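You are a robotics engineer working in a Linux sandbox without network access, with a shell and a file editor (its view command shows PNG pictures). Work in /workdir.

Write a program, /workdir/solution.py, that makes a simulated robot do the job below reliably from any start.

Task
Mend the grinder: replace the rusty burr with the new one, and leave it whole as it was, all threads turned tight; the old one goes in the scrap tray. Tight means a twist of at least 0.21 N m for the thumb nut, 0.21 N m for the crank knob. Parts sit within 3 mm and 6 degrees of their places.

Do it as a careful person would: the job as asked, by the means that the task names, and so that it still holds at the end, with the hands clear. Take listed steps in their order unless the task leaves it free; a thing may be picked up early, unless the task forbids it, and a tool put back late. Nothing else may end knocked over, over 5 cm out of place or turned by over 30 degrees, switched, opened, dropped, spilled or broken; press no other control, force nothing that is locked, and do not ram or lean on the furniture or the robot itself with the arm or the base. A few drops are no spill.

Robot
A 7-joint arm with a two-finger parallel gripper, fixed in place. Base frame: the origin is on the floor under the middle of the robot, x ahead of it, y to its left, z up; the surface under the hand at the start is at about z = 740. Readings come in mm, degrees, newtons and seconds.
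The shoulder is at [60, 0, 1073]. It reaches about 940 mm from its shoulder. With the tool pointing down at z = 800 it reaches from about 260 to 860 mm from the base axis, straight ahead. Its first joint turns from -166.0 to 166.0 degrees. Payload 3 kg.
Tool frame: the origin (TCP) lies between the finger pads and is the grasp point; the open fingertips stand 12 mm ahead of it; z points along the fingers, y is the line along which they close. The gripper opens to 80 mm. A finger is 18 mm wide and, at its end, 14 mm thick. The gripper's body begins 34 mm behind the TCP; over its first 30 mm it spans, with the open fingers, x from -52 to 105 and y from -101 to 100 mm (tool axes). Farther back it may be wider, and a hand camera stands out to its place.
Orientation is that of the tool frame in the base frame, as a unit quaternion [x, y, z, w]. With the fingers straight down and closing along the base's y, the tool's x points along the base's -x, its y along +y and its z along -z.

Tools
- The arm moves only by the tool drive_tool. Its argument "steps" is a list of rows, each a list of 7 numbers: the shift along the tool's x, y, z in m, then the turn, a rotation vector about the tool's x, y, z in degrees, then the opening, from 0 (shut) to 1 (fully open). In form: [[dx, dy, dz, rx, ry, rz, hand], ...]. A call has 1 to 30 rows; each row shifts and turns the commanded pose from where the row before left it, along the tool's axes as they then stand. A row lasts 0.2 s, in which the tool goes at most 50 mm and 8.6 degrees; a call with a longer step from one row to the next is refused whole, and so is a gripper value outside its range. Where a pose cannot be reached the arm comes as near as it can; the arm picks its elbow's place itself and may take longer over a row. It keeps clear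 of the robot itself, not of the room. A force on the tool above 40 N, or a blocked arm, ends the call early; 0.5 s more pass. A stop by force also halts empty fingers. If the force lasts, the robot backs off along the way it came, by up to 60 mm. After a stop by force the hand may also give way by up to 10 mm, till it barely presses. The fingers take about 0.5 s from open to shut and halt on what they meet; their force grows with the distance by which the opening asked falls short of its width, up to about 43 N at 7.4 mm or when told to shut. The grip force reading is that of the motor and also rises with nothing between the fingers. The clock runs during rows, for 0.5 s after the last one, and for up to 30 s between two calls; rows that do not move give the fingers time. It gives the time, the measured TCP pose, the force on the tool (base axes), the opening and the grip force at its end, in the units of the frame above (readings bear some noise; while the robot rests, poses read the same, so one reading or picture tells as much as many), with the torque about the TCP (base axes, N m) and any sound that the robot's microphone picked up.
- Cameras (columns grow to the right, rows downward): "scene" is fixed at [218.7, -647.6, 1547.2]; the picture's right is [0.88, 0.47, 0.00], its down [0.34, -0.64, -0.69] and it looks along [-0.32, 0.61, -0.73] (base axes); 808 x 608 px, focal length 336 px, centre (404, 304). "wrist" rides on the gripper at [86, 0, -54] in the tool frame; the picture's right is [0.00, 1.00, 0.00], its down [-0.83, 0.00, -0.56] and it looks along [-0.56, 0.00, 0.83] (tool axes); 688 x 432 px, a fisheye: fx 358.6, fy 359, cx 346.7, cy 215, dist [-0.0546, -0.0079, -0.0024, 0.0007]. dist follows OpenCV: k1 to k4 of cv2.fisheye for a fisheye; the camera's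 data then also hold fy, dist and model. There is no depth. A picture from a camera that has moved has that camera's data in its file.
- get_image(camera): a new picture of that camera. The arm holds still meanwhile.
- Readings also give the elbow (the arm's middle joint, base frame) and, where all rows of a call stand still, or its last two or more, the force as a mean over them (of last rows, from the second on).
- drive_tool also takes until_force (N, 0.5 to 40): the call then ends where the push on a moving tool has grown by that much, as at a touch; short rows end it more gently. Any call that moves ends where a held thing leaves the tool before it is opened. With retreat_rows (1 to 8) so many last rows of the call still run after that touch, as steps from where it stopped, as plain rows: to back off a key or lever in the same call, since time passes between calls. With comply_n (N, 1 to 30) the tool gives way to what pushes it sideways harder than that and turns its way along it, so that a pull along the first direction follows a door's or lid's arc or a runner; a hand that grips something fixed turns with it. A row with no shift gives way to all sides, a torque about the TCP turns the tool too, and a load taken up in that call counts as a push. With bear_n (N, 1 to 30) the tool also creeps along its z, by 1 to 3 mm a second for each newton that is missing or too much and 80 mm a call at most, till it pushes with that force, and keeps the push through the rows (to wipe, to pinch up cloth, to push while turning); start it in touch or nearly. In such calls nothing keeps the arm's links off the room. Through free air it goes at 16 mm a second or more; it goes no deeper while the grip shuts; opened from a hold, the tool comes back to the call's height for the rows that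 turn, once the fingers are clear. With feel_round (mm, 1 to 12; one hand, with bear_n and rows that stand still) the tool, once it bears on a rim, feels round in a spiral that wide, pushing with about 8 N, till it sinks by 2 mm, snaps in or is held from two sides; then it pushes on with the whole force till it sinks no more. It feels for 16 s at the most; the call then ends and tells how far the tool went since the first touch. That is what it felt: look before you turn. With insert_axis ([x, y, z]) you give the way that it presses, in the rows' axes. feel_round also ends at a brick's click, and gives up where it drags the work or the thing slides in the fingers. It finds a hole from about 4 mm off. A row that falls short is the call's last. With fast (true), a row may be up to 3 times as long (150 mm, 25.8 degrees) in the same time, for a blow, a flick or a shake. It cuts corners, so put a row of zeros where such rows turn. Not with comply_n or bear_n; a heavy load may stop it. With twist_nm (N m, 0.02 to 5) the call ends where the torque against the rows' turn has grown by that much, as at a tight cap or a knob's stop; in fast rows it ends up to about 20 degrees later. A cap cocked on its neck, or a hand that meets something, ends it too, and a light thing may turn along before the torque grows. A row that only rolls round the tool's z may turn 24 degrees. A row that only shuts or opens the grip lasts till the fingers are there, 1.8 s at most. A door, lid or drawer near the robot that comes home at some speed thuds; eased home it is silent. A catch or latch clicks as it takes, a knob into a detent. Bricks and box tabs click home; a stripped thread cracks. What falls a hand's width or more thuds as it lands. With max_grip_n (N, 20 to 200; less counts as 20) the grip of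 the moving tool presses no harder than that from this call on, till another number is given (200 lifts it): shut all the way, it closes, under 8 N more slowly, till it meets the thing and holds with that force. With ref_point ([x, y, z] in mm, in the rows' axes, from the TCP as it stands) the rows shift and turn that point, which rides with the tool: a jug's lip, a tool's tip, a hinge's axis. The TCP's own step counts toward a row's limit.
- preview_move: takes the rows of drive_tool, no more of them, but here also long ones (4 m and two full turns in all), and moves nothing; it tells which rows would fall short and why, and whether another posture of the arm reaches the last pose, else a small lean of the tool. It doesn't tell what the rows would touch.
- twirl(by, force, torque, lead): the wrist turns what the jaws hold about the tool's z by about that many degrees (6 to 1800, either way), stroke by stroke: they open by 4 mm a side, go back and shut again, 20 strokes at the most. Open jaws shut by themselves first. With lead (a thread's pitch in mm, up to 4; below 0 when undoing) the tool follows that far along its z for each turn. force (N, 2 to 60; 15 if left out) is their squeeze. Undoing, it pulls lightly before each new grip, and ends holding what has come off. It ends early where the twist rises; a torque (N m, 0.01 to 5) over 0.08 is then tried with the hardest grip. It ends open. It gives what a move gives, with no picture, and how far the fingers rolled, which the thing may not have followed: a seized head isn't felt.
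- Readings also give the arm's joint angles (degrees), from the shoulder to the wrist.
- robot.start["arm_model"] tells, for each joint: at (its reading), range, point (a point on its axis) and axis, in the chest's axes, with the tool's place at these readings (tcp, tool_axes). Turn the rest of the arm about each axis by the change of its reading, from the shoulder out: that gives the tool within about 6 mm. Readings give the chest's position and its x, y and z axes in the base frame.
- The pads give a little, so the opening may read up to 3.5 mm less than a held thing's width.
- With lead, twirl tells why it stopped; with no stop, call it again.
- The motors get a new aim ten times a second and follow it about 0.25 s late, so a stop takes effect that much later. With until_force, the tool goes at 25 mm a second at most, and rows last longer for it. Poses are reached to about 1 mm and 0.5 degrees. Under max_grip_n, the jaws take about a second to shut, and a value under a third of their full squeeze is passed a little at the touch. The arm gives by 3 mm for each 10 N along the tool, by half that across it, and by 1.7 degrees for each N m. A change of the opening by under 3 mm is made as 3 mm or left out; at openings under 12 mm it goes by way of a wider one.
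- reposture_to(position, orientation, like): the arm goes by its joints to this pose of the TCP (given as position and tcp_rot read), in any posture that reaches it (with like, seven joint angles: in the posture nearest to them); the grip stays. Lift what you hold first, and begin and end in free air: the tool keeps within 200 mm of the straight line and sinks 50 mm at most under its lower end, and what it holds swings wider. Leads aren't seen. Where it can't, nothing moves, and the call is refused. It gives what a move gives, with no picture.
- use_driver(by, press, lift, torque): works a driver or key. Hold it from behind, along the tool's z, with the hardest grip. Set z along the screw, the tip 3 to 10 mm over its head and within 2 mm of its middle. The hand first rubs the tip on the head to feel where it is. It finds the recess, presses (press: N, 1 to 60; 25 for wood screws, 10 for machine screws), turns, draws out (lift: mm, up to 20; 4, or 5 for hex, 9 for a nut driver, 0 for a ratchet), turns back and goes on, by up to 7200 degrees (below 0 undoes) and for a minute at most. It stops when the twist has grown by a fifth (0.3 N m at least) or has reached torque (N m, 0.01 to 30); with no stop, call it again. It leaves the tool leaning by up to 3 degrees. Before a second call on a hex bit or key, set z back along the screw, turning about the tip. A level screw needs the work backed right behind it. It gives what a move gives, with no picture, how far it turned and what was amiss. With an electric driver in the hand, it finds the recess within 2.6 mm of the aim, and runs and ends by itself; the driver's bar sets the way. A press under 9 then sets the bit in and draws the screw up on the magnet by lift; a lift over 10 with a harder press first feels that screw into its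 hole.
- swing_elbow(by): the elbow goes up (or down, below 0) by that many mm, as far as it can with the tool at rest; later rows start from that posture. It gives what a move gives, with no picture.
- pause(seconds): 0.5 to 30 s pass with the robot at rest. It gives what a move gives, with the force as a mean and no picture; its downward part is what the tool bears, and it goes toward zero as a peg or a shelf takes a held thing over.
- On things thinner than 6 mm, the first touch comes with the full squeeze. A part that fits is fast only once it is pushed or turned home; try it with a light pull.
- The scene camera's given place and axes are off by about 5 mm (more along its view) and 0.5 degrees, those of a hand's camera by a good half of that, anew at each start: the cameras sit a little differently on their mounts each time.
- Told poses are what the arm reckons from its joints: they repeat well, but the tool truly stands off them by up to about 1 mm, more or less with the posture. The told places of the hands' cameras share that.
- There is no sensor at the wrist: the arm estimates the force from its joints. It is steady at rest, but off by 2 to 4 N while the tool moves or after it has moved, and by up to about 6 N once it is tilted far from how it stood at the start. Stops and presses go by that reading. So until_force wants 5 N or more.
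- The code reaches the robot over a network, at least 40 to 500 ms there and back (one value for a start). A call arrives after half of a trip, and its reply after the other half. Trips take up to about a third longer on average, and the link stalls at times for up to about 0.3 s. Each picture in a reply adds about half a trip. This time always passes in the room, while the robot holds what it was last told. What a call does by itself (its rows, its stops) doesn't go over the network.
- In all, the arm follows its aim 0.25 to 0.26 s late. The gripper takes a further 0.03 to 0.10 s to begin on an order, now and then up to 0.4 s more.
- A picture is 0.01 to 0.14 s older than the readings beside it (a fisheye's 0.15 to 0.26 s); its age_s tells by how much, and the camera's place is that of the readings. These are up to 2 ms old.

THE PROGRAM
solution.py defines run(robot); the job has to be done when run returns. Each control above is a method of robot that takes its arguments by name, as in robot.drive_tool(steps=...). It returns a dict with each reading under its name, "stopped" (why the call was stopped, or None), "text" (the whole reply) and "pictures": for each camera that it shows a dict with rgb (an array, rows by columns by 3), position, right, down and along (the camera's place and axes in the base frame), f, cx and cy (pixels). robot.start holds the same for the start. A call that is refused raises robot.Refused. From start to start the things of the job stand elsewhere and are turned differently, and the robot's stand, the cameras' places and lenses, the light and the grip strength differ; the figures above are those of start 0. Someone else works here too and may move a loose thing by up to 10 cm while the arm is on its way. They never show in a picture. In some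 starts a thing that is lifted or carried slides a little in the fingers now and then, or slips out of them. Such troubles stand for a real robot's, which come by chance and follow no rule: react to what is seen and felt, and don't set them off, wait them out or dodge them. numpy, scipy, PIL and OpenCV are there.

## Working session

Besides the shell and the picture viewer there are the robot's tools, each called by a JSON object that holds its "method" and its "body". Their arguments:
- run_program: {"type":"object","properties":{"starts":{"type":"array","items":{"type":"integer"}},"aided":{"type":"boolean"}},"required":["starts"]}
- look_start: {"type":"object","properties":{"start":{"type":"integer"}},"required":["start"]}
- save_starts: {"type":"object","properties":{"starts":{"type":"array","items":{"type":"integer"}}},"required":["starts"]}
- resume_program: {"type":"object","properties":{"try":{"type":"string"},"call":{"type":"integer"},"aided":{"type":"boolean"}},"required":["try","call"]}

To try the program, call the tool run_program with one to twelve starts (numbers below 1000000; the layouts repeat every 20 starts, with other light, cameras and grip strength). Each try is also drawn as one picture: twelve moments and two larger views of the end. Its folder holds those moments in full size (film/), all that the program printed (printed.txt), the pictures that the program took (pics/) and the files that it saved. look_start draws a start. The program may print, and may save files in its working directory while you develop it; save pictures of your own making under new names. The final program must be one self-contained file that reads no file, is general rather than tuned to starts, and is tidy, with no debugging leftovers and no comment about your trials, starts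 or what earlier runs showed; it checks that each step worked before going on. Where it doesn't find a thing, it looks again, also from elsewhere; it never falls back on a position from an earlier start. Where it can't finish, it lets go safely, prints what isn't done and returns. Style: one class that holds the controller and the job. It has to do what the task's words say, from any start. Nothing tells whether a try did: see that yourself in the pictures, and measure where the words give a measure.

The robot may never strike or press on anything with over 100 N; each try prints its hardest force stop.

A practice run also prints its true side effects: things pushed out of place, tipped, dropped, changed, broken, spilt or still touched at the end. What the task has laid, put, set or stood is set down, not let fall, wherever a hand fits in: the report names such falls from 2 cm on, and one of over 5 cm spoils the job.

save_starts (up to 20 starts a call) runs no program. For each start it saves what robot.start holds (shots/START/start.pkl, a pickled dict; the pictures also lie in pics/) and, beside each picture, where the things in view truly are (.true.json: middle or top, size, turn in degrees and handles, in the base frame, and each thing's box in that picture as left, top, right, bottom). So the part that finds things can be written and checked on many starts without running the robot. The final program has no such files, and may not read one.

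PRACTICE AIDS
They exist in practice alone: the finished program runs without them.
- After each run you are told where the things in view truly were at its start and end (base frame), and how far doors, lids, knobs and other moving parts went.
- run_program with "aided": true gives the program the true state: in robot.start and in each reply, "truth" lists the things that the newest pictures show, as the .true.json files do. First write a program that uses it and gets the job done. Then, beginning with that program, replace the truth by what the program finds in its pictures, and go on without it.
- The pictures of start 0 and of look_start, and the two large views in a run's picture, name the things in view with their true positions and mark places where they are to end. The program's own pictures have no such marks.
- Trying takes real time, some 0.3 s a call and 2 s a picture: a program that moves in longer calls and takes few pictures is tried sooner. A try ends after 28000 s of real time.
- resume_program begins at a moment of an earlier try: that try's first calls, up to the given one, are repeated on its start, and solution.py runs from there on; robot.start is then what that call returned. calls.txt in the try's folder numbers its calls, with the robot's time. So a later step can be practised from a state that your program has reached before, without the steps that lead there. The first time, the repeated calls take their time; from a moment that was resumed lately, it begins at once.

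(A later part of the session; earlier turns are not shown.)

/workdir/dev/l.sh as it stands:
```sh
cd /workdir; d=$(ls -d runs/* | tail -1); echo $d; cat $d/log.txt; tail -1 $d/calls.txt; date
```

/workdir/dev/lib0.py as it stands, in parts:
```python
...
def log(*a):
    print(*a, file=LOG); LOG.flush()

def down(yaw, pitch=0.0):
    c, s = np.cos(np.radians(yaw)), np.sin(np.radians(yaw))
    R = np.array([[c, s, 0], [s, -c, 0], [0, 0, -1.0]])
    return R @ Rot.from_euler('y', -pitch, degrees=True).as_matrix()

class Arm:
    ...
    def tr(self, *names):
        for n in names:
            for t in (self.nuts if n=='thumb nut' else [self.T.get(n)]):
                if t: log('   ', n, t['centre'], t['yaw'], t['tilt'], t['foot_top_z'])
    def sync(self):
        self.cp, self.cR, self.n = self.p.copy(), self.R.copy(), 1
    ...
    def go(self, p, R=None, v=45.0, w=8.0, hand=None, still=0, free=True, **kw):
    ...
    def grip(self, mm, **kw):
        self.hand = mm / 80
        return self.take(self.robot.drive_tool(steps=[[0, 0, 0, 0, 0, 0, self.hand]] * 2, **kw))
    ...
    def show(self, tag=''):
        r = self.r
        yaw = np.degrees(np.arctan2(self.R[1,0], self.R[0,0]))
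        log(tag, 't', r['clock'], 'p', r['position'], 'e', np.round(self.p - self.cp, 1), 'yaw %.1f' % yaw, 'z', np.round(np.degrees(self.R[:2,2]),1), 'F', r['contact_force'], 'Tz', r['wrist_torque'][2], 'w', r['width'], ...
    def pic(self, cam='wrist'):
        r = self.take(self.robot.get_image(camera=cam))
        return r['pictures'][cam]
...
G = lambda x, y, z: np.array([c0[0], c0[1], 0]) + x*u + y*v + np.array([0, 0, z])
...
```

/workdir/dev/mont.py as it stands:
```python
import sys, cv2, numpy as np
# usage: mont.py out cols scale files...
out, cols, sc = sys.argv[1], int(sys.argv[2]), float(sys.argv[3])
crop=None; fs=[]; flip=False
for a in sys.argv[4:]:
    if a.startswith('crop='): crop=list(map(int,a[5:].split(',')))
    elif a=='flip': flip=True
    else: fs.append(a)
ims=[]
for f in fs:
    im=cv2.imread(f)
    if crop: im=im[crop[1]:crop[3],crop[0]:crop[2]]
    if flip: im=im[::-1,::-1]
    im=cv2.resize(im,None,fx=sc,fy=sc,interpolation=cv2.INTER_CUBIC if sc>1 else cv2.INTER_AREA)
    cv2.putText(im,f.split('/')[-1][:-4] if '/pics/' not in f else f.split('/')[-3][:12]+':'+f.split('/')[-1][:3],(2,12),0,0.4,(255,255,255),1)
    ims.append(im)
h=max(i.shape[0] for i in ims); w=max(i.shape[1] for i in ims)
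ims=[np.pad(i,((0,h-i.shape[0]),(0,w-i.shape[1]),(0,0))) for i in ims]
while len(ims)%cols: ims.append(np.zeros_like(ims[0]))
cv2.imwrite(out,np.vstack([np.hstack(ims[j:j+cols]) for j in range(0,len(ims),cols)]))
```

```bash
bash /workdir/dev/l.sh | cut -c1-190 | awk '!/^s[0-9]+ / || NR%4==1'
```

```text
runs/010_start0
s3 real 21 t 168.2 p [596.6, 362.0, 823.1] e [-0.2 -0.  -1.2] yaw 1.9 z [-0.2 -0.1] F [0.1, 1.3, -3.6] Tz -0.03 w 25.4 g 29.2 q7 -127.9 
s7 real 42 t 183.9 p [596.5, 362.2, 823.6] e [-0.3  0.2 -1.7] yaw 2.1 z [-0.5 -0.2] F [0.9, 2.0, -3.6] Tz -0.04 w 25.4 g 27.1 q7 -128.2 
s11 real 61 t 200.0 p [596.6, 362.1, 824.7] e [-0.2  0.1 -1.7] yaw 2.3 z [-0.2 -0.1] F [-1.1, 1.5, -4.9] Tz -0.02 w 25.4 g 27.4 q7 -128.2 
s15 real 78 t 215.7 p [596.8, 362.1, 826.4] e [ 0.   0.1 -1.1] yaw 2.3 z [-0.2 -0.1] F [-0.5, 1.6, -4.1] Tz -0.17 w 25.4 g 27.1 q7 -127.8 
s19 real 96 t 231.7 p [596.4, 362.1, 827.5] e [-0.4  0.1 -1. ] yaw 2.1 z [-0.5 -0.1] F [-0.1, 2.6, -4.6] Tz -0.11 w 25.4 g 28.2 q7 -128.0 
s23 real 115 t 248.0 p [596.5, 362.0, 830.7] e [-0.3 -0.   1.1] yaw 1.8 z [-0.3  0.3] F [-0.7, 0.4, 1.4] Tz -0.04 w 25.4 g 29.2 q7 -127.6 
  pull t 248.8 p [597.0, 361.6, 833.1] e [ 0.2 -0.4  1.5] yaw 1.7 z [-0.3  0.2] F [0.1, -1.5, 0.0] Tz 0.05 w 25.4 g 29.5 q7 -127.7 
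 t 250.6 p [597.1, 361.4, 857.7] e [ 0.2 -0.4  0.8] yaw -45.0 z [-0.1  0. ] F [-0.8, -0.7, -1.5] Tz -0.1 w 25.4 g 29.1 q7 -86.1 
    thumb nut [503.0, 455.0, 814.0] -45.0 0 [806.0, 821.0]
    thumb nut [597.0, 362.0, 849.0] -67.0 0 [841.0, 856.0]
over thumb nut t 256.2 p [508.1, 253.1, 763.7] e [ 0.3 -0.   0.5] yaw -135.0 z [-0.1 -0. ] F [-1.0, -1.8, -1.0] Tz -0.16 w 25.4 g 28.3 q7 -1.7 
STOP stopped in row 4: the force on the tool changed by as much as was asked; the commanded pose now lies on the row's line, as far along as the tool got
down t 257.6 p [508.0, 252.7, 759.0] e [0. 0. 0.] yaw -135.0 z [-0.2 -0.1] F [0.4, -1.0, -0.7] Tz -0.15 w 25.4 g 29.3 q7 -1.5 
    thumb nut [503.0, 455.0, 814.0] -45.0 0 [806.0, 821.0]
    thumb nut [509.0, 253.0, 747.0] -157.0 0 [740.0, 755.0]
nut2 t 268.5 p [503.8, 455.4, 820.8] e [ 0.3  0.  -0.2] yaw 135.0 z [ 0.2 -0.1] F [1.4, -0.5, -0.1] Tz -0.1 w 39.9 g 0.0 q7 98.4 
s1 real 148 t 275.6 p [502.5, 455.3, 820.9] e [-0.9 -0.1 -2.8] yaw -177.0 z [-0.3 -0.1] F [-1.4, -1.6, -2.1] Tz -0.18 w 27.3 g 25.4 q7 50.8 
s5 real 166 t 289.1 p [502.9, 455.2, 821.7] e [-0.5 -0.2 -2.8] yaw -177.3 z [-0.3 -0.1] F [-4.3, -3.7, -3.9] Tz -0.11 w 27.3 g 25.7 q7 48.1 
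s9 real 183 t 303.1 p [502.3, 455.5, 822.9] e [-1.1  0.1 -2.4] yaw -177.3 z [-0.2 -0.1] F [-3.3, -2.5, -2.5] Tz -0.26 w 27.3 g 25.6 q7 48.4 
s13 real 200 t 317.4 p [502.5, 455.1, 823.5] e [-0.9 -0.3 -2.6] yaw -177.4 z [-0.2 -0.1] F [-1.0, -3.1, -3.6] Tz 0.03 w 27.3 g 28.8 q7 48.6 
s17 real 215 t 331.5 p [502.2, 455.1, 824.7] e [-1.2 -0.3 -2.2] yaw -177.3 z [-0.1 -0.2] F [-1.8, -0.5, -2.2] Tz 0.0 w 27.3 g 25.9 q7 47.8 
s21 real 230 t 345.6 p [503.0, 455.3, 825.4] e [-0.4 -0.1 -2.2] yaw -177.0 z [-0.2 -0.1] F [-2.2, -1.1, -2.6] Tz -0.16 w 27.3 g 24.7 q7 47.7 
s25 real 245 t 359.5 p [503.1, 455.4, 826.1] e [-0.3  0.  -2.3] yaw -176.9 z [-0.3 -0.1] F [-2.1, -1.9, -3.9] Tz -0.04 w 27.3 g 25.2 q7 47.5 
s29 real 260 t 373.5 p [502.2, 455.2, 826.7] e [-1.2 -0.2 -2.5] yaw -177.3 z [-0.1 -0. ] F [-2.8, -1.6, -3.9] Tz 0.0 w 27.3 g 26.1 q7 48.1 
s33 real 275 t 387.6 p [503.3, 455.6, 828.6] e [-0.1  0.2 -1.4] yaw -177.2 z [-0.5  0.1] F [-2.5, -4.0, 0.2] Tz -0.13 w 27.3 g 25.8 q7 47.9 
  pull t 399.1 p [503.8, 455.3, 832.3] e [ 0.4 -0.1 -0.3] yaw -177.1 z [ 0.  -0.1] F [-2.0, -2.1, -1.5] Tz -0.05 w 25.4 g 26.0 q7 47.8 
 t 400.9 p [504.4, 455.3, 857.8] e [ 0.7 -0.1  0.2] yaw 135.3 z [-0.1  0. ] F [1.9, 1.3, -1.8] Tz -0.16 w 25.4 g 25.9 q7 90.0 
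    thumb nut [505.0, 456.0, 850.0] -113.0 0 [842.0, 857.0]
    thumb nut [509.0, 253.0, 747.0] -157.0 0 [740.0, 755.0]
over thumb nut t 406.4 p [280.9, 310.1, 763.4] e [-0.4  0.3  0.3] yaw -135.0 z [-0.1 -0. ] F [-1.4, -0.1, -1.3] Tz -0.07 w 25.4 g 26.0 q7 17.6 
STOP stopped in row 6: the force on the tool changed by as much as was asked; the commanded pose now lies on the row's line, as far along as the tool got
down t 408.1 p [281.3, 310.7, 755.6] e [0. 0. 0.] yaw -135.1 z [-0.2 -0.2] F [1.6, -2.3, -1.9] Tz -0.02 w 25.4 g 25.5 q7 17.9 
    thumb nut [282.0, 311.0, 747.0] -24.0 0 [740.0, 755.0]
    thumb nut [509.0, 253.0, 747.0] -157.0 0 [740.0, 755.0]
tilt t 423.2 p [547.4, 405.3, 940.5] e [ 0.1 -0.4  0.4] yaw 44.8 z [33.1 33.2] F [-0.2, -2.3, -1.2] Tz -0.05 w 80.0 g 0.1 q7 -94.2 
[-36.5, 59.9, 74.1, 123.4, -139.1, 28.4, -94.2]
tilt t 424.7 p [547.2, 406.2, 890.2] e [-0.1  0.2  0.2] yaw 44.8 z [33.1 33.2] F [0.6, -1.0, -0.1] Tz -0.02 w 80.0 g 0.0 q7 -90.8 
tilt t 427.4 p [547.0, 405.9, 841.8] e [-0.2  0.  -0.2] yaw 44.9 z [33.2 33.3] F [-1.0, -1.9, 1.4] Tz 0.02 w 80.0 g 0.2 q7 -89.0 
180 427.6 s get_image
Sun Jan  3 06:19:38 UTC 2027
```

```bash
cd /workdir; python3 dev/mont.py dev/a.png 2 1 $(ls runs/010_start0/pics/*.png | tail -4)
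```

```text
(no output)
```

View /workdir/dev/a.png

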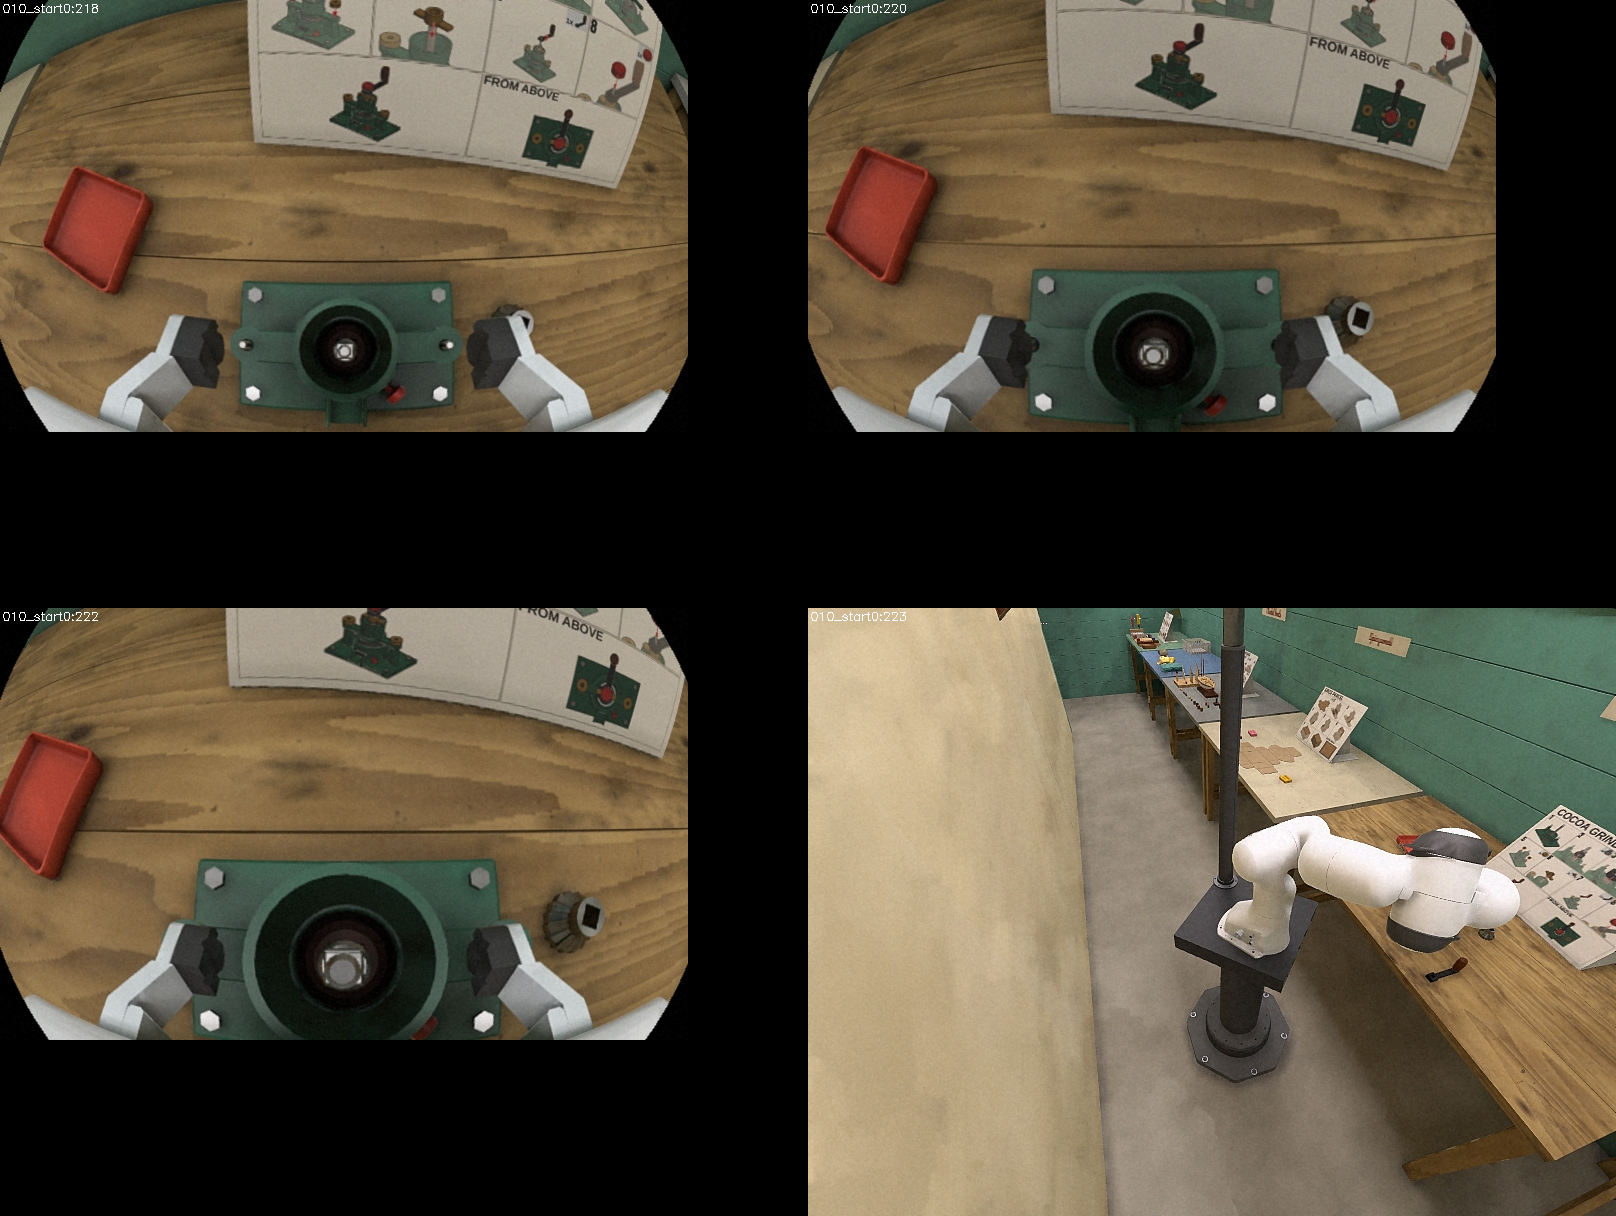

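```bash
cd /workdir; cat >> dev/lib0.py <<'EOF'
def park(a, x, y, z, R, name, opening):
    a.go(G(x, y, a.cp[2]), R)
    a.go(G(x, y, z + 8), R); a.show('over ' + name); log(a.r['joint angles'])
    a.go(G(x, y, z - 2), R, v=3, until_force=10, free=False); a.show('down')
    a.grip(opening); a.sync()
    a.go(G(x, y, z + 60), R, hand=opening / 80); a.grip(80); a.pic(); a.tr(name)
EOF
cat > dev/e3.py <<'EOF'
def run(robot):
    a = Arm(robot)
    RT = down(yaw + 90, -55)
    r = robot.preview_move(steps=[[0,0.3,0,0,0,0,1],[0,-0.6,0,0,0,0,1],[0,0.3,-0.3,0,0,0,1]]); log({k:v for k,v in r.items() if k!='truth'})
    a.grip(0, max_grip_n=200); a.show('grip'); a.pic()
    a.go(G(0, -4, 950), RT, v=10, until_force=15); a.show('lift'); a.pic(); a.tr('grinder hopper')
    park(a, 290, 60, 782, RT, 'grinder hopper', 80)
    a.go(G(290, 60, 930)); a.go(G(0, -4, 930), RT, still=1); a.pic()
    a.go(G(0, -4, 850), RT, still=1); a.pic()
    a.go(G(0, -4, 803), RT, v=5, until_force=10, hand=0.9); a.show('ring'); a.pic(); log(a.r['joint angles'])
    a.grip(0); a.show('grip'); a.pic()
    a.go(G(0, -4, 930), RT, v=10, until_force=15); a.show('lift'); a.pic(); a.tr('ring burr')
    park(a, -250, -70, 769, RT, 'ring burr', 80); a.pic('scene')
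    a.go(G(-250, -70, 930)); a.go(G(0, -4, 930), RT, still=1); a.pic()
    a.go(G(0, -4, 850), RT, still=1); a.pic()
    a.go(G(0, -4, 812), RT, v=5, until_force=10, hand=0.6); a.show('burr'); a.pic(); log(a.r['joint angles'])
    a.grip(0); a.show('grip'); a.pic()
    a.go(G(0, -4, 935), RT, v=10, until_force=15); a.show('lift'); a.pic(); a.tr('rusty burr')
EOF
cat dev/lib0.py dev/e3.py > solution.py
```

```text
(no output)
```

{"method": "resume_program", "body": {"try": "010_start0", "call": 178, "aided": true}}

```text
start 0: the program ran to its end; ended at 482 s after 42 calls; force stops 1, the hardest at 62 N; side effects: cm worn is still touched; picture: runs/011_start0/film.png
truly, at the start (base frame, mm): new burr middle [660.0, 313.0, 755.0], turned -158.0 degrees; ring burr middle [550.0, 409.0, 787.0], turned -45.0 degrees; grinder hopper middle [550.0, 409.0, 822.0], turned -45.0 degrees; bearing bridge middle [550.0, 409.0, 854.0], turned -45.0 degrees; grinder crank middle [578.0, 437.0, 890.0], turned -45.0 degrees; thumb nut middle [503.0, 455.0, 814.0], turned -45.0 degrees; thumb nut middle [597.0, 362.0, 814.0], turned -45.0 degrees; crank knob middle [550.0, 409.0, 884.0], turned -45.0 degrees; scrap tray top [424.0, 678.0, 744.0], turned -153.0 degrees; scrap tray middle [424.0, 678.0, 752.0], turned -63.0 degrees
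truly, at the end (base frame, mm): new burr middle [660.0, 313.0, 755.0], turned -158.0 degrees; ring burr middle [326.0, 539.0, 753.0], turned -45.0 degrees; grinder hopper middle [821.0, 260.0, 762.0], turned -55.0 degrees; grinder crank middle [552.0, 97.0, 768.0], turned -46.0 degrees; thumb nut middle [282.0, 311.0, 747.0], turned -24.0 degrees; crank knob middle [374.0, 374.0, 750.0], turned 61.0 degrees; rusty burr middle [550.0, 408.0, 915.0], turned -45.0 degrees; scrap tray top [424.0, 678.0, 744.0], turned -153.0 degrees; leaflet middle [829.0, 509.0, 873.0], turned -51.0 degrees; scrap tray middle [424.0, 678.0, 752.0], turned -63.0 degrees
```

```bash
bash /workdir/dev/l.sh | cut -c1-700; ls /workdir/runs/011_start0/pics/*.png | xargs -n1 basename | tr '\n' ' '
```

```text
runs/011_start0
{'stopped': None, 'text': 'every row is in reach', 'every row is in reach': '', 'pictures': {}}
grip t 428.6 p [546.9, 406.1, 842.1] e [-0.1  0.   0.1] yaw 44.9 z [33.2 33.3] F [-1.2, -1.6, 1.5] Tz 0.0 w 57.1 g 43.1 q7 -89.0 
lift t 433.7 p [547.6, 406.0, 949.9] e [ 0.2  0.1 -0.1] yaw 44.8 z [33.1 33.2] F [0.7, -0.2, -1.8] Tz -0.01 w 57.1 g 43.5 q7 -94.6 
    grinder hopper [551.0, 409.0, 931.0] -45.0 0 [908.0, 953.0]
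STOP stopped in row 4: the force on the tool passed its limit at 62 N (the readings are from after the stop); the commanded pose is now the measured one
over grinder hopper t 437.4 p [798.3, 246.8, 817.7] e [0. 0. 0.] yaw 45.1 z [33.4 33.3] F [-1.0, -2.7, -1.6] Tz -0.04 w 57.1 g 43.0 q7 -166.3 
[-26.6, 78.9, 48.3, 82.0, -83.4, -3.7, -166.3]
STOP stopped in row 4: the arm was blocked (forearm on something outside); the commanded pose is now the measured one
down t 438.7 p [801.8, 248.4, 820.4] e [0. 0. 0.] yaw 45.3 z [33.8 33.3] F [0.9, -1.2, -2.7] Tz 0.16 w 57.1 g 43.0 q7 -166.1 
    grinder hopper [821.0, 260.0, 762.0] -55.0 0 [740.0, 785.0]
ring t 449.3 p [548.0, 405.9, 802.6] e [ 0.5  0.  -0.3] yaw 44.9 z [33.2 33.1] F [-0.2, -1.8, 0.1] Tz 0.12 w 72.0 g 0.1 q7 -91.7 
[-31.8, 78.5, 64.4, 117.5, -158.9, 33.4, -91.7]
grip t 450.6 p [547.9, 405.9, 802.8] e [ 0.4  0.  -0.1] yaw 45.2 z [33.2 33. ] F [-0.4, -1.8, 0.3] Tz 0.12 w 57.5 g 42.8 q7 -91.7 
lift t 456.4 p [547.7, 405.7, 929.5] e [ 0.3 -0.1 -0.4] yaw 45.2 z [33.2 33. ] F [0.1, -0.9, -2.6] Tz -0.01 w 57.5 g 43.0 q7 -97.0 
    ring burr [550.0, 408.0, 914.0] -45.0 0 [901.0, 927.0]
over ring burr t 461.3 p [323.8, 536.6, 777.2] e [-0.   0.5  0.2] yaw 44.8 z [33.1 33.4] F [0.8, -2.0, -3.9] Tz 0.12 w 57.5 g 42.7 q7 -68.6 
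[-3.7, 73.3, 62.6, 128.9, -157.6, 62.8, -68.6]
down t 462.7 p [323.8, 536.9, 768.8] e [-0.   0.9  1.8] yaw 45.0 z [33.3 33.2] F [0.0, -2.1, 2.1] Tz 0.06 w 57.5 g 43.1 q7 -68.1 
    ring burr [326.0, 539.0, 753.0] -45.0 0 [740.0, 766.0]
burr t 474.8 p [547.3, 405.8, 812.1] e [ 0.  -0.1  0.1] yaw 44.8 z [33.1 33.2] F [-2.1, -2.9, 0.0] Tz 0.05 w 47.7 g 0.1 q7 -90.4 
[-31.6, 76.3, 64.6, 118.2, -158.0, 32.9, -90.4]
grip t 476.1 p [547.2, 405.8, 812.1] e [-0.1 -0.1  0.1] yaw 44.8 z [33.1 33.2] F [-2.4, -2.9, 0.0] Tz 0.05 w 23.1 g 42.9 q7 -90.4 
lift t 481.8 p [546.8, 405.3, 934.0] e [-0.4 -0.4 -0.8] yaw 44.8 z [33.1 33. ] F [-1.1, -0.2, -1.4] Tz -0.05 w 23.1 g 42.9 q7 -96.1 
    rusty burr [550.0, 408.0, 915.0] -45.0 0 [900.0, 930.0]
220 481.9 s get_image
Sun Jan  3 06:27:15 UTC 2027
225_wrist.png 228_wrist.png 235_wrist.png 238_wrist.png 240_wrist.png 242_wrist.png 244_wrist.png 246_wrist.png 254_wrist.png 255_scene.png 258_wrist.png 260_wrist.png 262_wrist.png 264_wrist.png 266_wrist.png 
```

```bash
cd /workdir; python3 dev/mont.py dev/a.png 3 1.5 crop=170,200,530,432 runs/011_start0/pics/{225,228,235,238,240,244,246,254,258,260,264,266}_wrist.png
cat > dev/kin.py <<'EOF'
import numpy as np, pickle
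from scipy.spatial.transform import Rotation as Rot
M = pickle.load(open('/workdir/shots/0/start.pkl','rb'))['arm_model']
at=np.array(M['at']); pt=np.array(M['point'])+[0,0,1073]; ax=np.array(M['axis']); ax/=np.linalg.norm(ax,axis=1)[:,None]; rng=np.array(M['range'])
def fk(q):
    R=np.eye(3); t=np.zeros(3); P=[];A=[]
    for i in range(7):
        p=R@pt[i]+t; a=R@ax[i]; P.append(p);A.append(a)
        Q=Rot.from_rotvec(a*np.radians(q[i]-at[i])).as_matrix()
        R=Q@R; t=Q@(t-p)+p
    return R@(np.array(M['tcp'])+[0,0,1073])+t, R@np.array(M['tool_axes']).T, np.array(P), np.array(A)
def down(yaw, pitch=0.0):
    c, s = np.cos(np.radians(yaw)), np.sin(np.radians(yaw))
    return np.array([[c, s, 0], [s, -c, 0], [0, 0, -1.0]]) @ Rot.from_euler('y', -pitch, degrees=True).as_matrix()
def jac(q):
    p,R,P,A=fk(q)
    return np.vstack([np.cross(A,p-P).T/1000, A.T])
def ik(p,R,q,fix=None,it=60):
    q=np.array(q,float)
    for _ in range(it):
        p0,R0,P,A=fk(q)
        e=np.r_[(p-p0)/1000,Rot.from_matrix(R@R0.T).as_rotvec()]
        if np.linalg.norm(e)<1e-4: return q
        J=np.vstack([np.cross(A,p0-P).T/1000, A.T])
        if fix is not None: J[:,fix]=0
        d=np.degrees(J.T@np.linalg.solve(J@J.T+1e-4*np.eye(6),e))
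        q+=d*min(1,15/np.abs(d).max())
    return None
if __name__=='__main__':
    np.set_printoptions(precision=1,suppress=True,linewidth=200)
    for q in ([-26.6, 78.9, 48.3, 82.0, -83.4, -3.7, -166.3],[-31.8, 78.5, 64.4, 117.5, -158.9, 33.4, -91.7],[-3.7, 73.3, 62.6, 128.9, -157.6, 62.8, -68.6],[1.1, 36.9, 43.2, 105.5, -32.2, 50.4, -166.0],[-0.3, 37.3, 45.0, 105.4, -33.4, 51.7, -165.6],[47.7, 16.9, -8.9, 99.4, 2.9, 64.0, -7.2],[-36.5, 59.9, 74.1, 123.4, -139.1, 28.4, -94.2]):
        p,R,P,A=fk(q); print(p,'elbow',P[3],'wrist',P[5],'j7',P[6], 'null', 100*np.linalg.svd(jac(q))[2][-1])
    for c,yaw in (([550,409],-45),([578,-100],-90),([621,480],-45),([373,-444],-135)):
        print(c)
        for q5 in range(-160,161,20):
            for seed in ([yaw+90,40,0,110,q5,-10,-180-q5],[yaw+90-50,60,60,110,q5,10,-180-q5],[yaw+90+50,60,-60,110,q5,10,-180-q5]):
                q=ik(np.r_[c,803],down(yaw+90,-55),seed,4)
                if q is not None:
                    q[6]=(q[6]+225)%360-225
                    if np.all(q>rng[:,0]) and np.all(q<rng[:,1]):
                        P=fk(q)[2]; print('  ',q,'elbow',P[3],'wrist',P[5]); break
EOF
python3 dev/kin.py
```

```text
[798.6 246.5 817.6] elbow [ 374.3  -88.5 1080. ] wrist [658.4  77.2 865.2] j7 [740.4 188.5 874.5] null [-26.5  31.4  45.4  -6.8 -67.4  34.6  21.4]
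[548.3 406.1 802.9] elbow [ 368.4 -103.6 1101.1] wrist [489.4 223.2 919.9] j7 [490.4 348.3 860.4] null [ 29.  -56.1 -22.2  -7.  -10.4 -20.8  70.2]
[323.6 537.2 777.8] elbow [ 377.6   52.9 1127.5] wrist [274.8 371.5 922. ] j7 [265.8 478.9 834.9] null [ 35.6 -63.2 -22.9  -5.6  22.7 -25.   55.2]
[550.8 410.  892.6] elbow [ 296.7   61.1 1289.6] wrist [ 506.2  333.5 1099.4] j7 [550.6 409.8 992.6] null [-46.5  27.4  56.6  -4.5 -51.4  18.6  29.6]
[549.6 408.7 895.5] elbow [ 298.2   57.1 1289. ] wrist [ 506.6  333.3 1103.1] j7 [549.8 409.3 995.5] null [-45.6  28.9  56.4  -4.6 -51.4  19.6  29.4]
[ 551.1  408.3 1049.6] elbow [ 183.7  117.  1351.6] wrist [ 481.9  354.5 1256.8] j7 [ 551.2  408.4 1149.6] null [-63.9  -3.   71.7   0.2 -23.4  -0.9  14.9]
[547.  405.9 940.7] elbow [ 336.1 -105.5 1211.9] wrist [ 486.8  220.9 1053.7] j7 [489.2 347.7 997.9] null [ 22.1 -58.7 -25.8 -10.9 -10.8 -36.8  61.7]
[550, 409]
   [ -28.4   73.4   62.1  116.2 -160.    31.3  -84.9] elbow [ 370.7  -85.2 1126.3] wrist [495.2 230.3 928.2]
   [ 79.5  44.2 -37.9 116.2 160.   31.2  41.2] elbow [ 158.5  253.4 1254. ] wrist [416.  356.9 975.9]
[578, -100]
   [ 19.4  27.3 -29.  138.1 160.   40.6  22.3] elbow [ 270.3   31.8 1320.8] wrist [455.1 -66.8 988.4]
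[621, 480]
   [   4.4   60.1   38.3   88.4 -160.    13.9  -56.3] elbow [ 361.3   74.5 1174.6] wrist [572.7 328.  961.6]
   [ 49.8  49.8  -8.9  88.4 160.   13.9  24.5] elbow [ 259.5  216.2 1214.8] wrist [507.9 418.3 987.3]
[373, -444]
   [-12.1  33.1 -39.7 135.8 160.   41.3  31.2] elbow [ 269.7  -98.8 1303. ] wrist [ 315.8 -322.4  983.4]
```

View /workdir/dev/a.png

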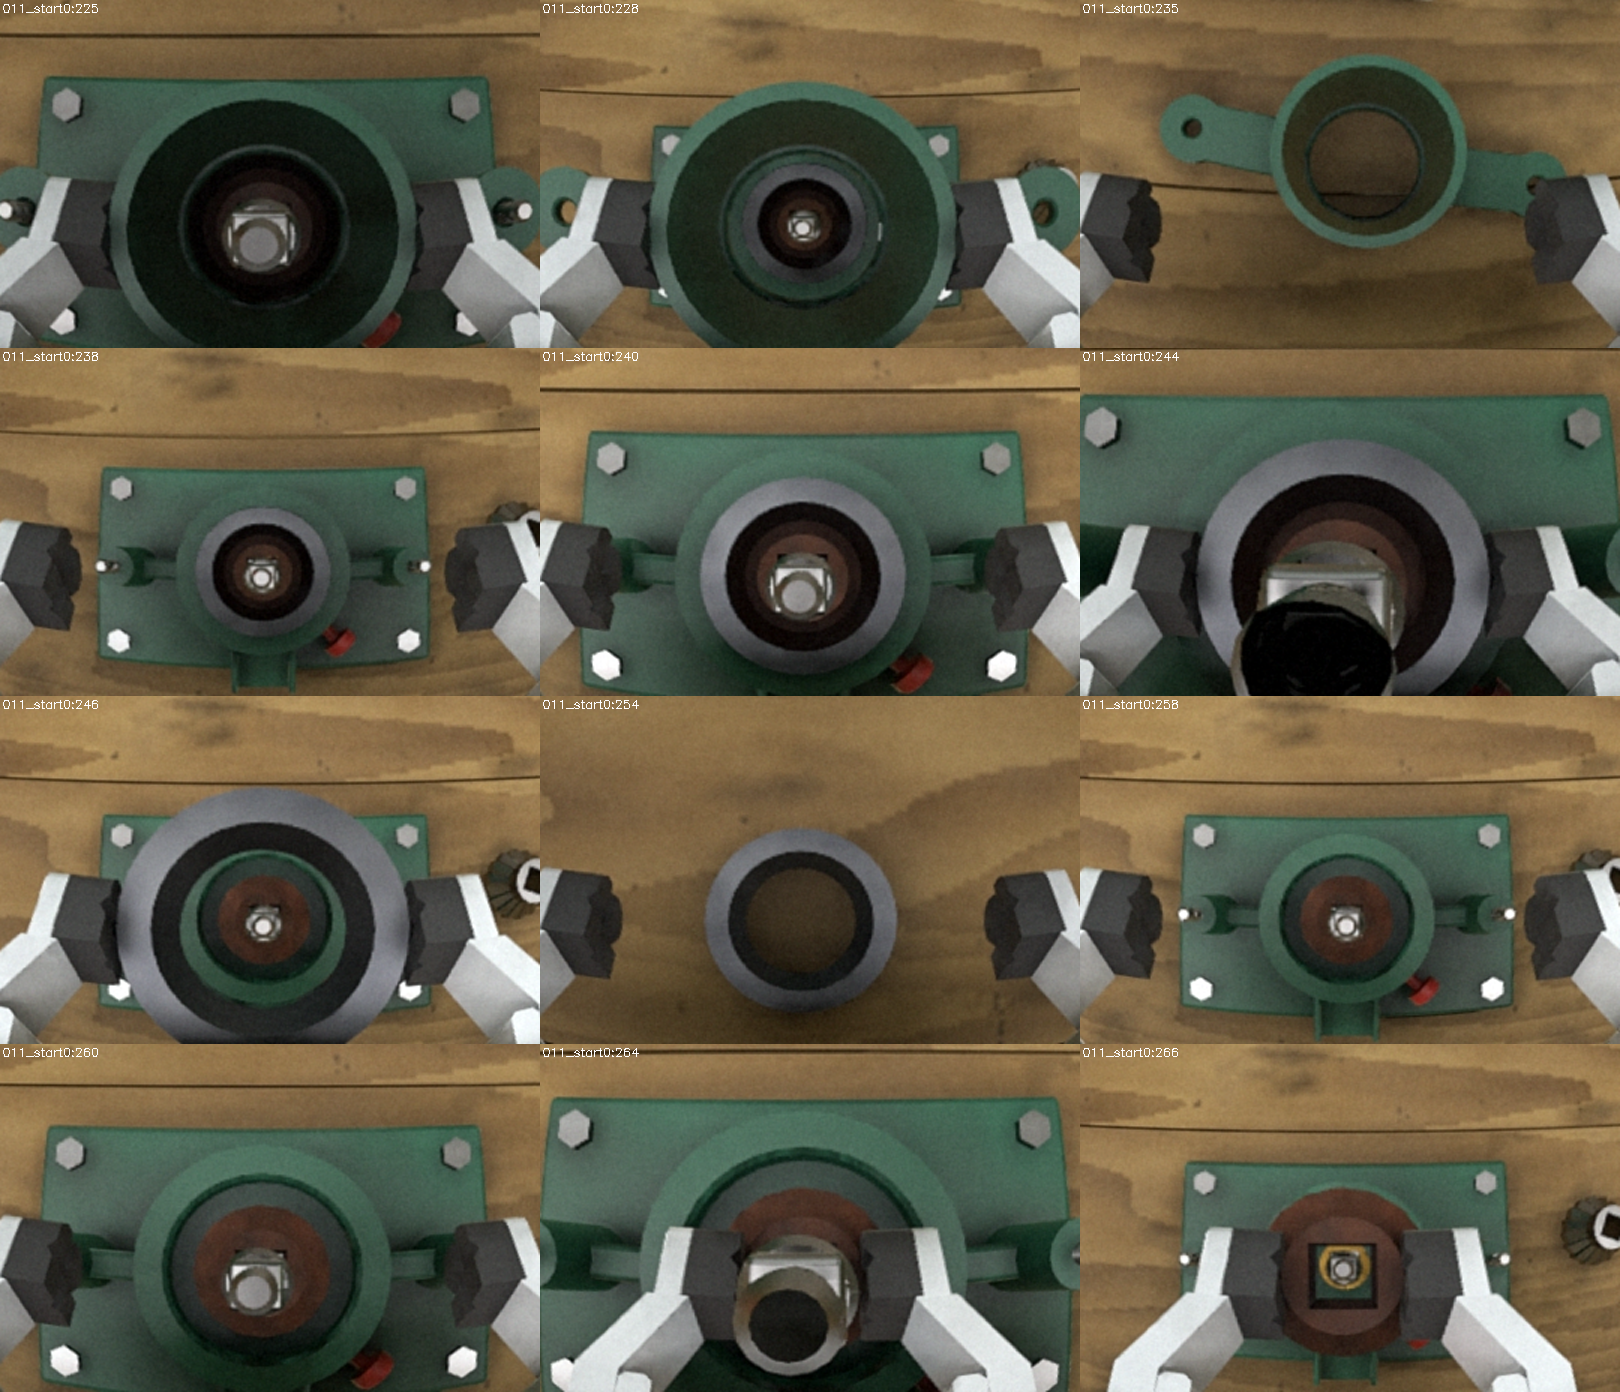

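```bash
cd /workdir; cat > dev/kin2.py <<'EOF'
import sys; sys.path.insert(0,'dev')
from kin import *
np.set_printoptions(precision=0,suppress=True,linewidth=200)
def track(q,p,R):
    p0,R0,_,_=fk(q); rv=Rot.from_matrix(R@R0.T).as_rotvec()
    for k in range(1,21): q=ik(p0+(p-p0)*k/20,Rot.from_rotvec(rv*k/20).as_matrix()@R0,q)
    return q
def Gf(c,yaw):
    u=np.array([np.cos(np.radians(yaw)),np.sin(np.radians(yaw)),0]); v=np.array([-u[1],u[0],0])
    return lambda x,y,z: np.r_[c,z]+x*u+y*v
G=Gf([550,409],-45); RT=down(45,-55)
q=np.array([-36.5, 59.9, 74.1, 123.4, -139.1, 28.4, -94.2])
for p in (G(0,-4,842),G(0,-4,950),G(290,60,950),G(290,60,818)): q=track(q,p,RT); print(q)
for c,yaw in (([550,409],-45),([578,-100],-90),([578,-150],-90),([621,480],-45),([515,515],-45),([515,444],-45),([515,373],-45),([200,678],0)):
    print(c)
    for psi in (0,12,24):
        s=''
        for q3 in (0,-25,-50):
            q=ik(np.r_[c,803],down(yaw+90+psi,-55),[yaw+90,40,q3,110,160,30,20],2)
            s+=' %s w%d |'%(q,fk(q)[2][5][2]) if q is not None else 'None'
            if q is not None: q=track(q,np.r_[c,950],down(yaw+90+psi,-55)); s+=' up q5 %d q6 %d |'%(q[4],q[5])
        print('  psi',psi,s)
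EOF
python3 dev/kin2.py
```

```text
[ -32.   72.   66.  120. -154.   32.  -90.]
[ -37.   59.   75.  124. -137.   28.  -95.]
[ -34.   66.   59.   94.  -72.    5. -172.]
[ -25.   77.   46.   83.  -78.   -6. -168.]
[550, 409]
  psi 0  [ 40.  36.   0. 114. 170.  25.   6.] w993 | up q5 163 q6 8 | [ 66.  39. -25. 115. 163.  28.  28.] w985 | up q5 150 q6 12 | [ 92.  53. -50. 118. 158.  36.  56.] w962 | up q5 139 q6 22 |
  psi 12  [ 39.  36.   0. 115. 147.  28.  19.] w989 | up q5 131 q6 15 | [ 64.  38. -25. 117. 145.  36.  35.] w980 | up q5 128 q6 21 | [ 89.  52. -50. 120. 147.  47.  54.] w964 | up q5 127 q6 35 |
  psi 24  [ 37.  36.   0. 115. 127.  33.  28.] w985 | up q5 110 q6 25 | [ 61.  39. -25. 117. 130.  43.  38.] w978 | up q5 112 q6 32 | [ 85.  51. -50. 120. 137.  57.  51.] w967 | up q5 118 q6 47 |
[578, -100]
  psi 0  [-13.  24.   0. 137. 162.  36.   7.] w993 | up q5 152 q6 17 | [ 15.  26. -25. 138. 160.  40.  20.] w989 | up q5 151 q6 18 | [ 44.  38. -50. 140. 159.  46.  39.] w977 | up q5 148 q6 20 |
  psi 12  [-15.  24.   0. 137. 144.  39.  14.] w991 | up q5 128 q6 24 | [ 12.  26. -25. 138. 143.  45.  24.] w987 | up q5 128 q6 25 | [ 40.  37. -50. 140. 145.  55.  38.] w978 | up q5 127 q6 27 |
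  psi 24  [-17.  25.   0. 136. 126.  42.  19.] w989 | up q5 109 q6 33 | [  8.  27. -25. 137. 128.  50.  26.] w986 | up q5 109 q6 34 | [ 35.  38. -50. 139. 132.  62.  36.] w980 | up q5 110 q6 37 |
[578, -150]
  psi 0  [-19.  25.   0. 135. 154.  36.  11.] w992 | up q5 140 q6 19 | [  8.  28. -25. 136. 152.  41.  23.] w988 | up q5 139 q6 21 | [ 37.  39. -50. 138. 153.  50.  40.] w976 | up q5 136 q6 24 |
  psi 12  [-21.  26.   0. 134. 135.  39.  17.] w990 | up q5 119 q6 27 | [  5.  28. -25. 136. 136.  47.  26.] w986 | up q5 119 q6 29 | [ 32.  39. -50. 138. 139.  58.  38.] w978 | up q5 119 q6 33 |
  psi 24  [-23.  27.   0. 133. 118.  43.  22.] w988 | up q5 101 q6 36 | [  2.  29. -25. 134. 121.  52.  28.] w985 | up q5 102 q6 38 | [ 28.  40. -50. 136. 127.  66.  36.] w979 | up q5 105 q6 45 |
[621, 480]
  psi 0  [ 41.  50.   0.  87. 166.  12.  12.] w992 | up q5 159 q6 -1 | [ 65.  53. -25.  91. 153.  18.  44.] w973 | up q5 132 q6 6 | [ 86.  66. -50.  95. 149.  29.  73.] w943 | up q5 127 q6 22 |
  psi 12  [ 42.  48.   0.  91. 136.  18.  33.] w982 | up q5 114 q6 9 | [ 63.  51. -25.  95. 137.  29.  50.] w968 | up q5 116 q6 21 | [ 84.  64. -50.  98. 142.  41.  68.] w948 | up q5 123 q6 37 |
  psi 24  [ 40.  48.   0.  94. 117.  27.  43.] w974 | up q5 99 q6 23 | [ 60.  51. -25.  96. 124.  39.  52.] w966 | up q5 107 q6 34 | [ 80.  63. -50.  99. 134.  53.  64.] w953 | up q5 118 q6 51 |
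[515, 515]
  psi 0  [ 48.  42.   0. 102. 189.  19.  -6.] w993 | up q5 193 q6 4 | [ 74.  46. -25. 101. 175.  18.  25.] w986 | up q5 167 q6 4 | [ 99.  61. -50. 104. 160.  23.  65.] w951 | up q5 140 q6 12 |
  psi 12  [ 49.  42.   0. 102. 160.  20.  14.] w991 | up q5 149 q6 5 | [ 73.  45. -25. 105. 153.  26.  38.] w978 | up q5 136 q6 13 | [ 97.  59. -50. 108. 151.  36.  63.] w954 | up q5 130 q6 27 |
  psi 24  [ 48.  41.   0. 104. 136.  25.  28.] w985 | up q5 117 q6 15 | [ 71.  44. -25. 107. 137.  35.  43.] w974 | up q5 118 q6 25 | [ 94.  57. -50. 110. 142.  48.  59.] w958 | up q5 123 q6 41 |
[515, 444]
  psi 0  [ 44.  35.   0. 114. 179.  24.   1.] w993 | up q5 177 q6 8 | [ 71.  39. -25. 115. 171.  26.  24.] w987 | up q5 162 q6 10 | [ 98.  54. -50. 117. 162.  31.  56.] w962 | up q5 144 q6 17 |
  psi 12  [ 44.  35.   0. 115. 155.  27.  15.] w991 | up q5 141 q6 12 | [ 69.  38. -25. 117. 152.  33.  33.] w982 | up q5 135 q6 18 | [ 95.  52. -50. 120. 151.  43.  54.] w963 | up q5 131 q6 30 |
  psi 24  [ 42.  35.   0. 116. 135.  31.  25.] w987 | up q5 117 q6 21 | [ 67.  38. -25. 118. 136.  40.  37.] w979 | up q5 118 q6 28 | [ 91.  51. -50. 121. 141.  53.  52.] w966 | up q5 121 q6 42 |
[515, 373]
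  psi 0  [ 39.  30.   0. 125. 170.  30.   5.] w993 | up q5 163 q6 12 | [ 66.  33. -25. 126. 165.  33.  23.] w987 | up q5 156 q6 14 | [ 94.  47. -50. 128. 161.  39.  48.] w969 | up q5 145 q6 21 |
  psi 12  [ 38.  30.   0. 125. 149.  32.  15.] w991 | up q5 134 q6 18 | [ 64.  33. -25. 127. 148.  39.  29.] w984 | up q5 132 q6 22 | [ 91.  45. -50. 129. 149.  49.  47.] w971 | up q5 130 q6 31 |
  psi 24  [ 35.  30.   0. 125. 130.  36.  23.] w988 | up q5 113 q6 27 | [ 61.  33. -25. 127. 132.  45.  32.] w982 | up q5 114 q6 31 | [ 86.  45. -50. 129. 137.  58.  44.] w973 | up q5 117 q6 43 |
[200, 678]
  psi 0  [ 79.  42.   0. 102. 153.  20.  19.] w989 | up q5 137 q6 7 | [103.  45. -25. 104. 148.  28.  40.] w976 | up q5 129 q6 16 | [126.  59. -50. 108. 149.  39.  63.] w954 | up q5 128 q6 31 |
  psi 12  [ 77.  42.   0. 104. 130.  27.  32.] w983 | up q5 111 q6 18 | [100.  45. -25. 106. 133.  37.  44.] w973 | up q5 114 q6 28 | [123.  58. -50. 109. 140.  50.  59.] w958 | up q5 121 q6 44 |
  psi 24  [ 75.  42.   0. 104. 112.  34.  39.] w977 | up q5 97 q6 30 | [ 97.  45. -25. 106. 120.  46.  46.] w972 | up q5 103 q6 40 | [118.  58. -50. 108. 130.  61.  56.] w962 | up q5 115 q6 57 |
```

```bash
cd /workdir; sed -n 102,107p runs/010_start0/calls.txt; cat > dev/e3.py <<'EOF'
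def run(robot):
    a = Arm(robot)
    R = down(yaw)
    for dx, dy in [(0,0),(0,0.7),(0,1.4),(0,2.1),(0,-0.7),(0,-1.4),(0,-2.1),(0.7,0),(1.4,0),(2.1,0),(-0.7,0),(-1.4,0),(-2.1,0),(0,0)]:
        a.go(G(66+dx, dy, 842), R, v=8, still=1)
        a.go(G(66+dx, dy, 827), R, v=2, until_force=9, free=False); a.show('%s %s' % (dx, dy)); a.tr('thumb nut')
        log('      at', np.round([(a.p - G(66,0,0)) @ u, (a.p - G(66,0,0)) @ v], 2))
        a.go(G(66+dx, dy, 842), R, v=8)
    a.pic()
EOF
cat dev/lib0.py dev/e3.py > solution.py
```

```text
102 243.8 s drive_tool
103 248.0 s drive_tool
104 248.8 s drive_tool
105 250.6 s drive_tool
106 250.6 s get_image
107 251.8 s drive_tool
```

{"method": "resume_program", "body": {"try": "010_start0", "call": 105, "aided": true}}

```text
start 0: the program ran to its end; ended at 308 s after 43 calls; force stops 0; side effects: cm nut1 is still touched; picture: runs/012_start0/film.png
truly, at the start (base frame, mm): new burr middle [660.0, 313.0, 755.0], turned -158.0 degrees; ring burr middle [550.0, 409.0, 787.0], turned -45.0 degrees; grinder hopper middle [550.0, 409.0, 822.0], turned -45.0 degrees; bearing bridge middle [550.0, 409.0, 854.0], turned -45.0 degrees; grinder crank middle [578.0, 437.0, 890.0], turned -45.0 degrees; thumb nut middle [503.0, 455.0, 814.0], turned -45.0 degrees; thumb nut middle [597.0, 362.0, 814.0], turned -45.0 degrees; crank knob middle [550.0, 409.0, 884.0], turned -45.0 degrees; scrap tray top [424.0, 678.0, 744.0], turned -153.0 degrees; scrap tray middle [424.0, 678.0, 752.0], turned -63.0 degrees
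truly, at the end (base frame, mm): new burr middle [660.0, 313.0, 755.0], turned -158.0 degrees; ring burr middle [550.0, 409.0, 787.0], turned -45.0 degrees; grinder hopper middle [550.0, 409.0, 823.0], turned -45.0 degrees; bearing bridge middle [410.0, 268.0, 749.0], turned -42.0 degrees; grinder crank middle [550.0, 97.0, 768.0], turned -45.0 degrees; thumb nut middle [503.0, 455.0, 814.0], turned -45.0 degrees; thumb nut middle [598.0, 363.0, 831.0], turned -67.0 degrees; crank knob middle [374.0, 374.0, 750.0], turned 61.0 degrees; scrap tray top [424.0, 678.0, 744.0], turned -153.0 degrees; leaflet middle [829.0, 509.0, 873.0], turned -51.0 degrees; scrap tray middle [424.0, 678.0, 752.0], turned -63.0 degrees
```

```bash
bash /workdir/dev/l.sh | cut -c1-150 | grep -v '503.0, 455' | grep -v STOP
```

```text
runs/012_start0
0 0 t 254.4 p [596.5, 362.1, 828.8] e [-0.3  0.1  1.8] yaw -45.0 z [-0.  -0.4] F [-4.2, -3.6, 5.5] Tz -0.12 w 25.4 g 25.4 q7 -84.8 
    thumb nut [597.0, 362.0, 820.0] -67.0 0 [812.0, 827.0]
      at [-0.24 -0.14]
0 0.7 t 258.4 p [597.2, 361.9, 833.8] e [0. 0. 0.] yaw -45.0 z [-0.3  0.1] F [-0.7, 0.1, -0.7] Tz -0.1 w 25.4 g 26.1 q7 -85.4 
    thumb nut [598.0, 362.0, 824.0] -67.0 1 [817.0, 832.0]
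      at [0.4  0.21]
0 1.4 t 262.3 p [597.7, 363.1, 834.8] e [0. 0. 0.] yaw -45.0 z [-0.  -0.1] F [-0.7, -1.7, 0.5] Tz -0.29 w 25.4 g 25.5 q7 -85.2 
    thumb nut [598.0, 363.0, 825.0] -67.0 0 [818.0, 833.0]
      at [-0.1   1.41]
0 2.1 t 266.1 p [597.8, 363.0, 834.8] e [0. 0. 0.] yaw -45.0 z [ 0. -0.] F [-2.4, -2.2, -0.9] Tz -0.18 w 25.4 g 25.4 q7 -85.3 
    thumb nut [598.0, 363.0, 826.0] -67.0 0 [818.0, 833.0]
      at [0.04 1.41]
0 -0.7 t 270.0 p [596.5, 361.7, 828.9] e [0.2 0.2 1.9] yaw -45.0 z [ 0. -0.] F [-1.5, -0.4, 3.3] Tz -0.07 w 25.4 g 25.0 q7 -85.0 
    thumb nut [597.0, 362.0, 820.0] -67.0 0 [812.0, 827.0]
      at [ 0.04 -0.42]
0 -1.4 t 274.3 p [596.8, 362.0, 829.3] e [0. 0. 0.] yaw -45.0 z [ 0. -0.] F [0.2, -1.0, 1.0] Tz 0.03 w 25.4 g 25.6 q7 -85.1 
    thumb nut [597.0, 362.0, 820.0] -67.0 0 [812.0, 827.0]
      at [ 0.04 -0.  ]
0 -2.1 t 278.6 p [596.5, 362.0, 829.5] e [0. 0. 0.] yaw -45.0 z [0.2 0.3] F [3.5, 0.9, -1.9] Tz -0.01 w 25.4 g 25.3 q7 -84.9 
    thumb nut [597.0, 362.0, 820.0] -67.0 0 [812.0, 827.0]
      at [-0.17 -0.21]
0.7 0 t 282.7 p [596.8, 361.7, 829.8] e [-0.5  0.2  2.8] yaw -45.0 z [-0.2  0.1] F [-2.2, 0.9, 6.7] Tz -0.04 w 25.4 g 25.6 q7 -85.3 
    thumb nut [597.0, 362.0, 820.0] -67.0 0 [812.0, 827.0]
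      at [ 0.26 -0.21]
1.4 0 t 286.8 p [597.0, 361.3, 830.1] e [-0.8  0.3  3.1] yaw -44.9 z [-0.1  0.1] F [-3.0, 0.9, 6.1] Tz 0.17 w 25.4 g 25.5 q7 -85.3 
    thumb nut [597.0, 362.0, 820.0] -67.0 0 [812.0, 827.0]
      at [ 0.68 -0.35]
2.1 0 t 290.7 p [597.9, 361.4, 835.0] e [0. 0. 0.] yaw -44.9 z [ 0.2 -0.3] F [-1.7, -2.0, 1.0] Tz 0.05 w 25.4 g 25.8 q7 -85.1 
    thumb nut [598.0, 362.0, 825.0] -67.0 0 [817.0, 832.0]
      at [1.25 0.35]
-0.7 0 t 294.6 p [596.8, 361.5, 830.3] e [0. 0. 0.] yaw -45.0 z [-0.1  0. ] F [-0.7, -0.8, 0.3] Tz -0.01 w 25.4 g 25.6 q7 -85.2 
    thumb nut [597.0, 362.0, 820.0] -67.0 0 [812.0, 827.0]
      at [ 0.4  -0.35]
-1.4 0 t 298.7 p [596.8, 361.4, 830.5] e [0. 0. 0.] yaw -45.0 z [-0.1  0. ] F [0.6, -3.7, 0.4] Tz -0.07 w 25.4 g 25.6 q7 -85.1 
    thumb nut [597.0, 362.0, 820.0] -67.0 0 [812.0, 827.0]
      at [ 0.47 -0.42]
-2.1 0 t 302.5 p [595.0, 363.9, 836.6] e [0. 0. 0.] yaw -44.9 z [0.  0.1] F [-0.8, -0.5, 1.8] Tz 0.19 w 25.4 g 25.6 q7 -85.2 
    thumb nut [595.0, 364.0, 826.0] -67.0 1 [818.0, 834.0]
      at [-2.57  0.07]
0 0 t 306.6 p [596.4, 361.6, 830.3] e [0. 0. 0.] yaw -45.5 z [ 0.1 -0.3] F [1.0, -2.1, 1.5] Tz -0.09 w 25.4 g 25.8 q7 -84.4 
    thumb nut [597.0, 362.0, 820.0] -68.0 0 [812.0, 827.0]
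      at [ 0.04 -0.57]
148 307.7 s get_image
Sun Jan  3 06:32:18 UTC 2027
```

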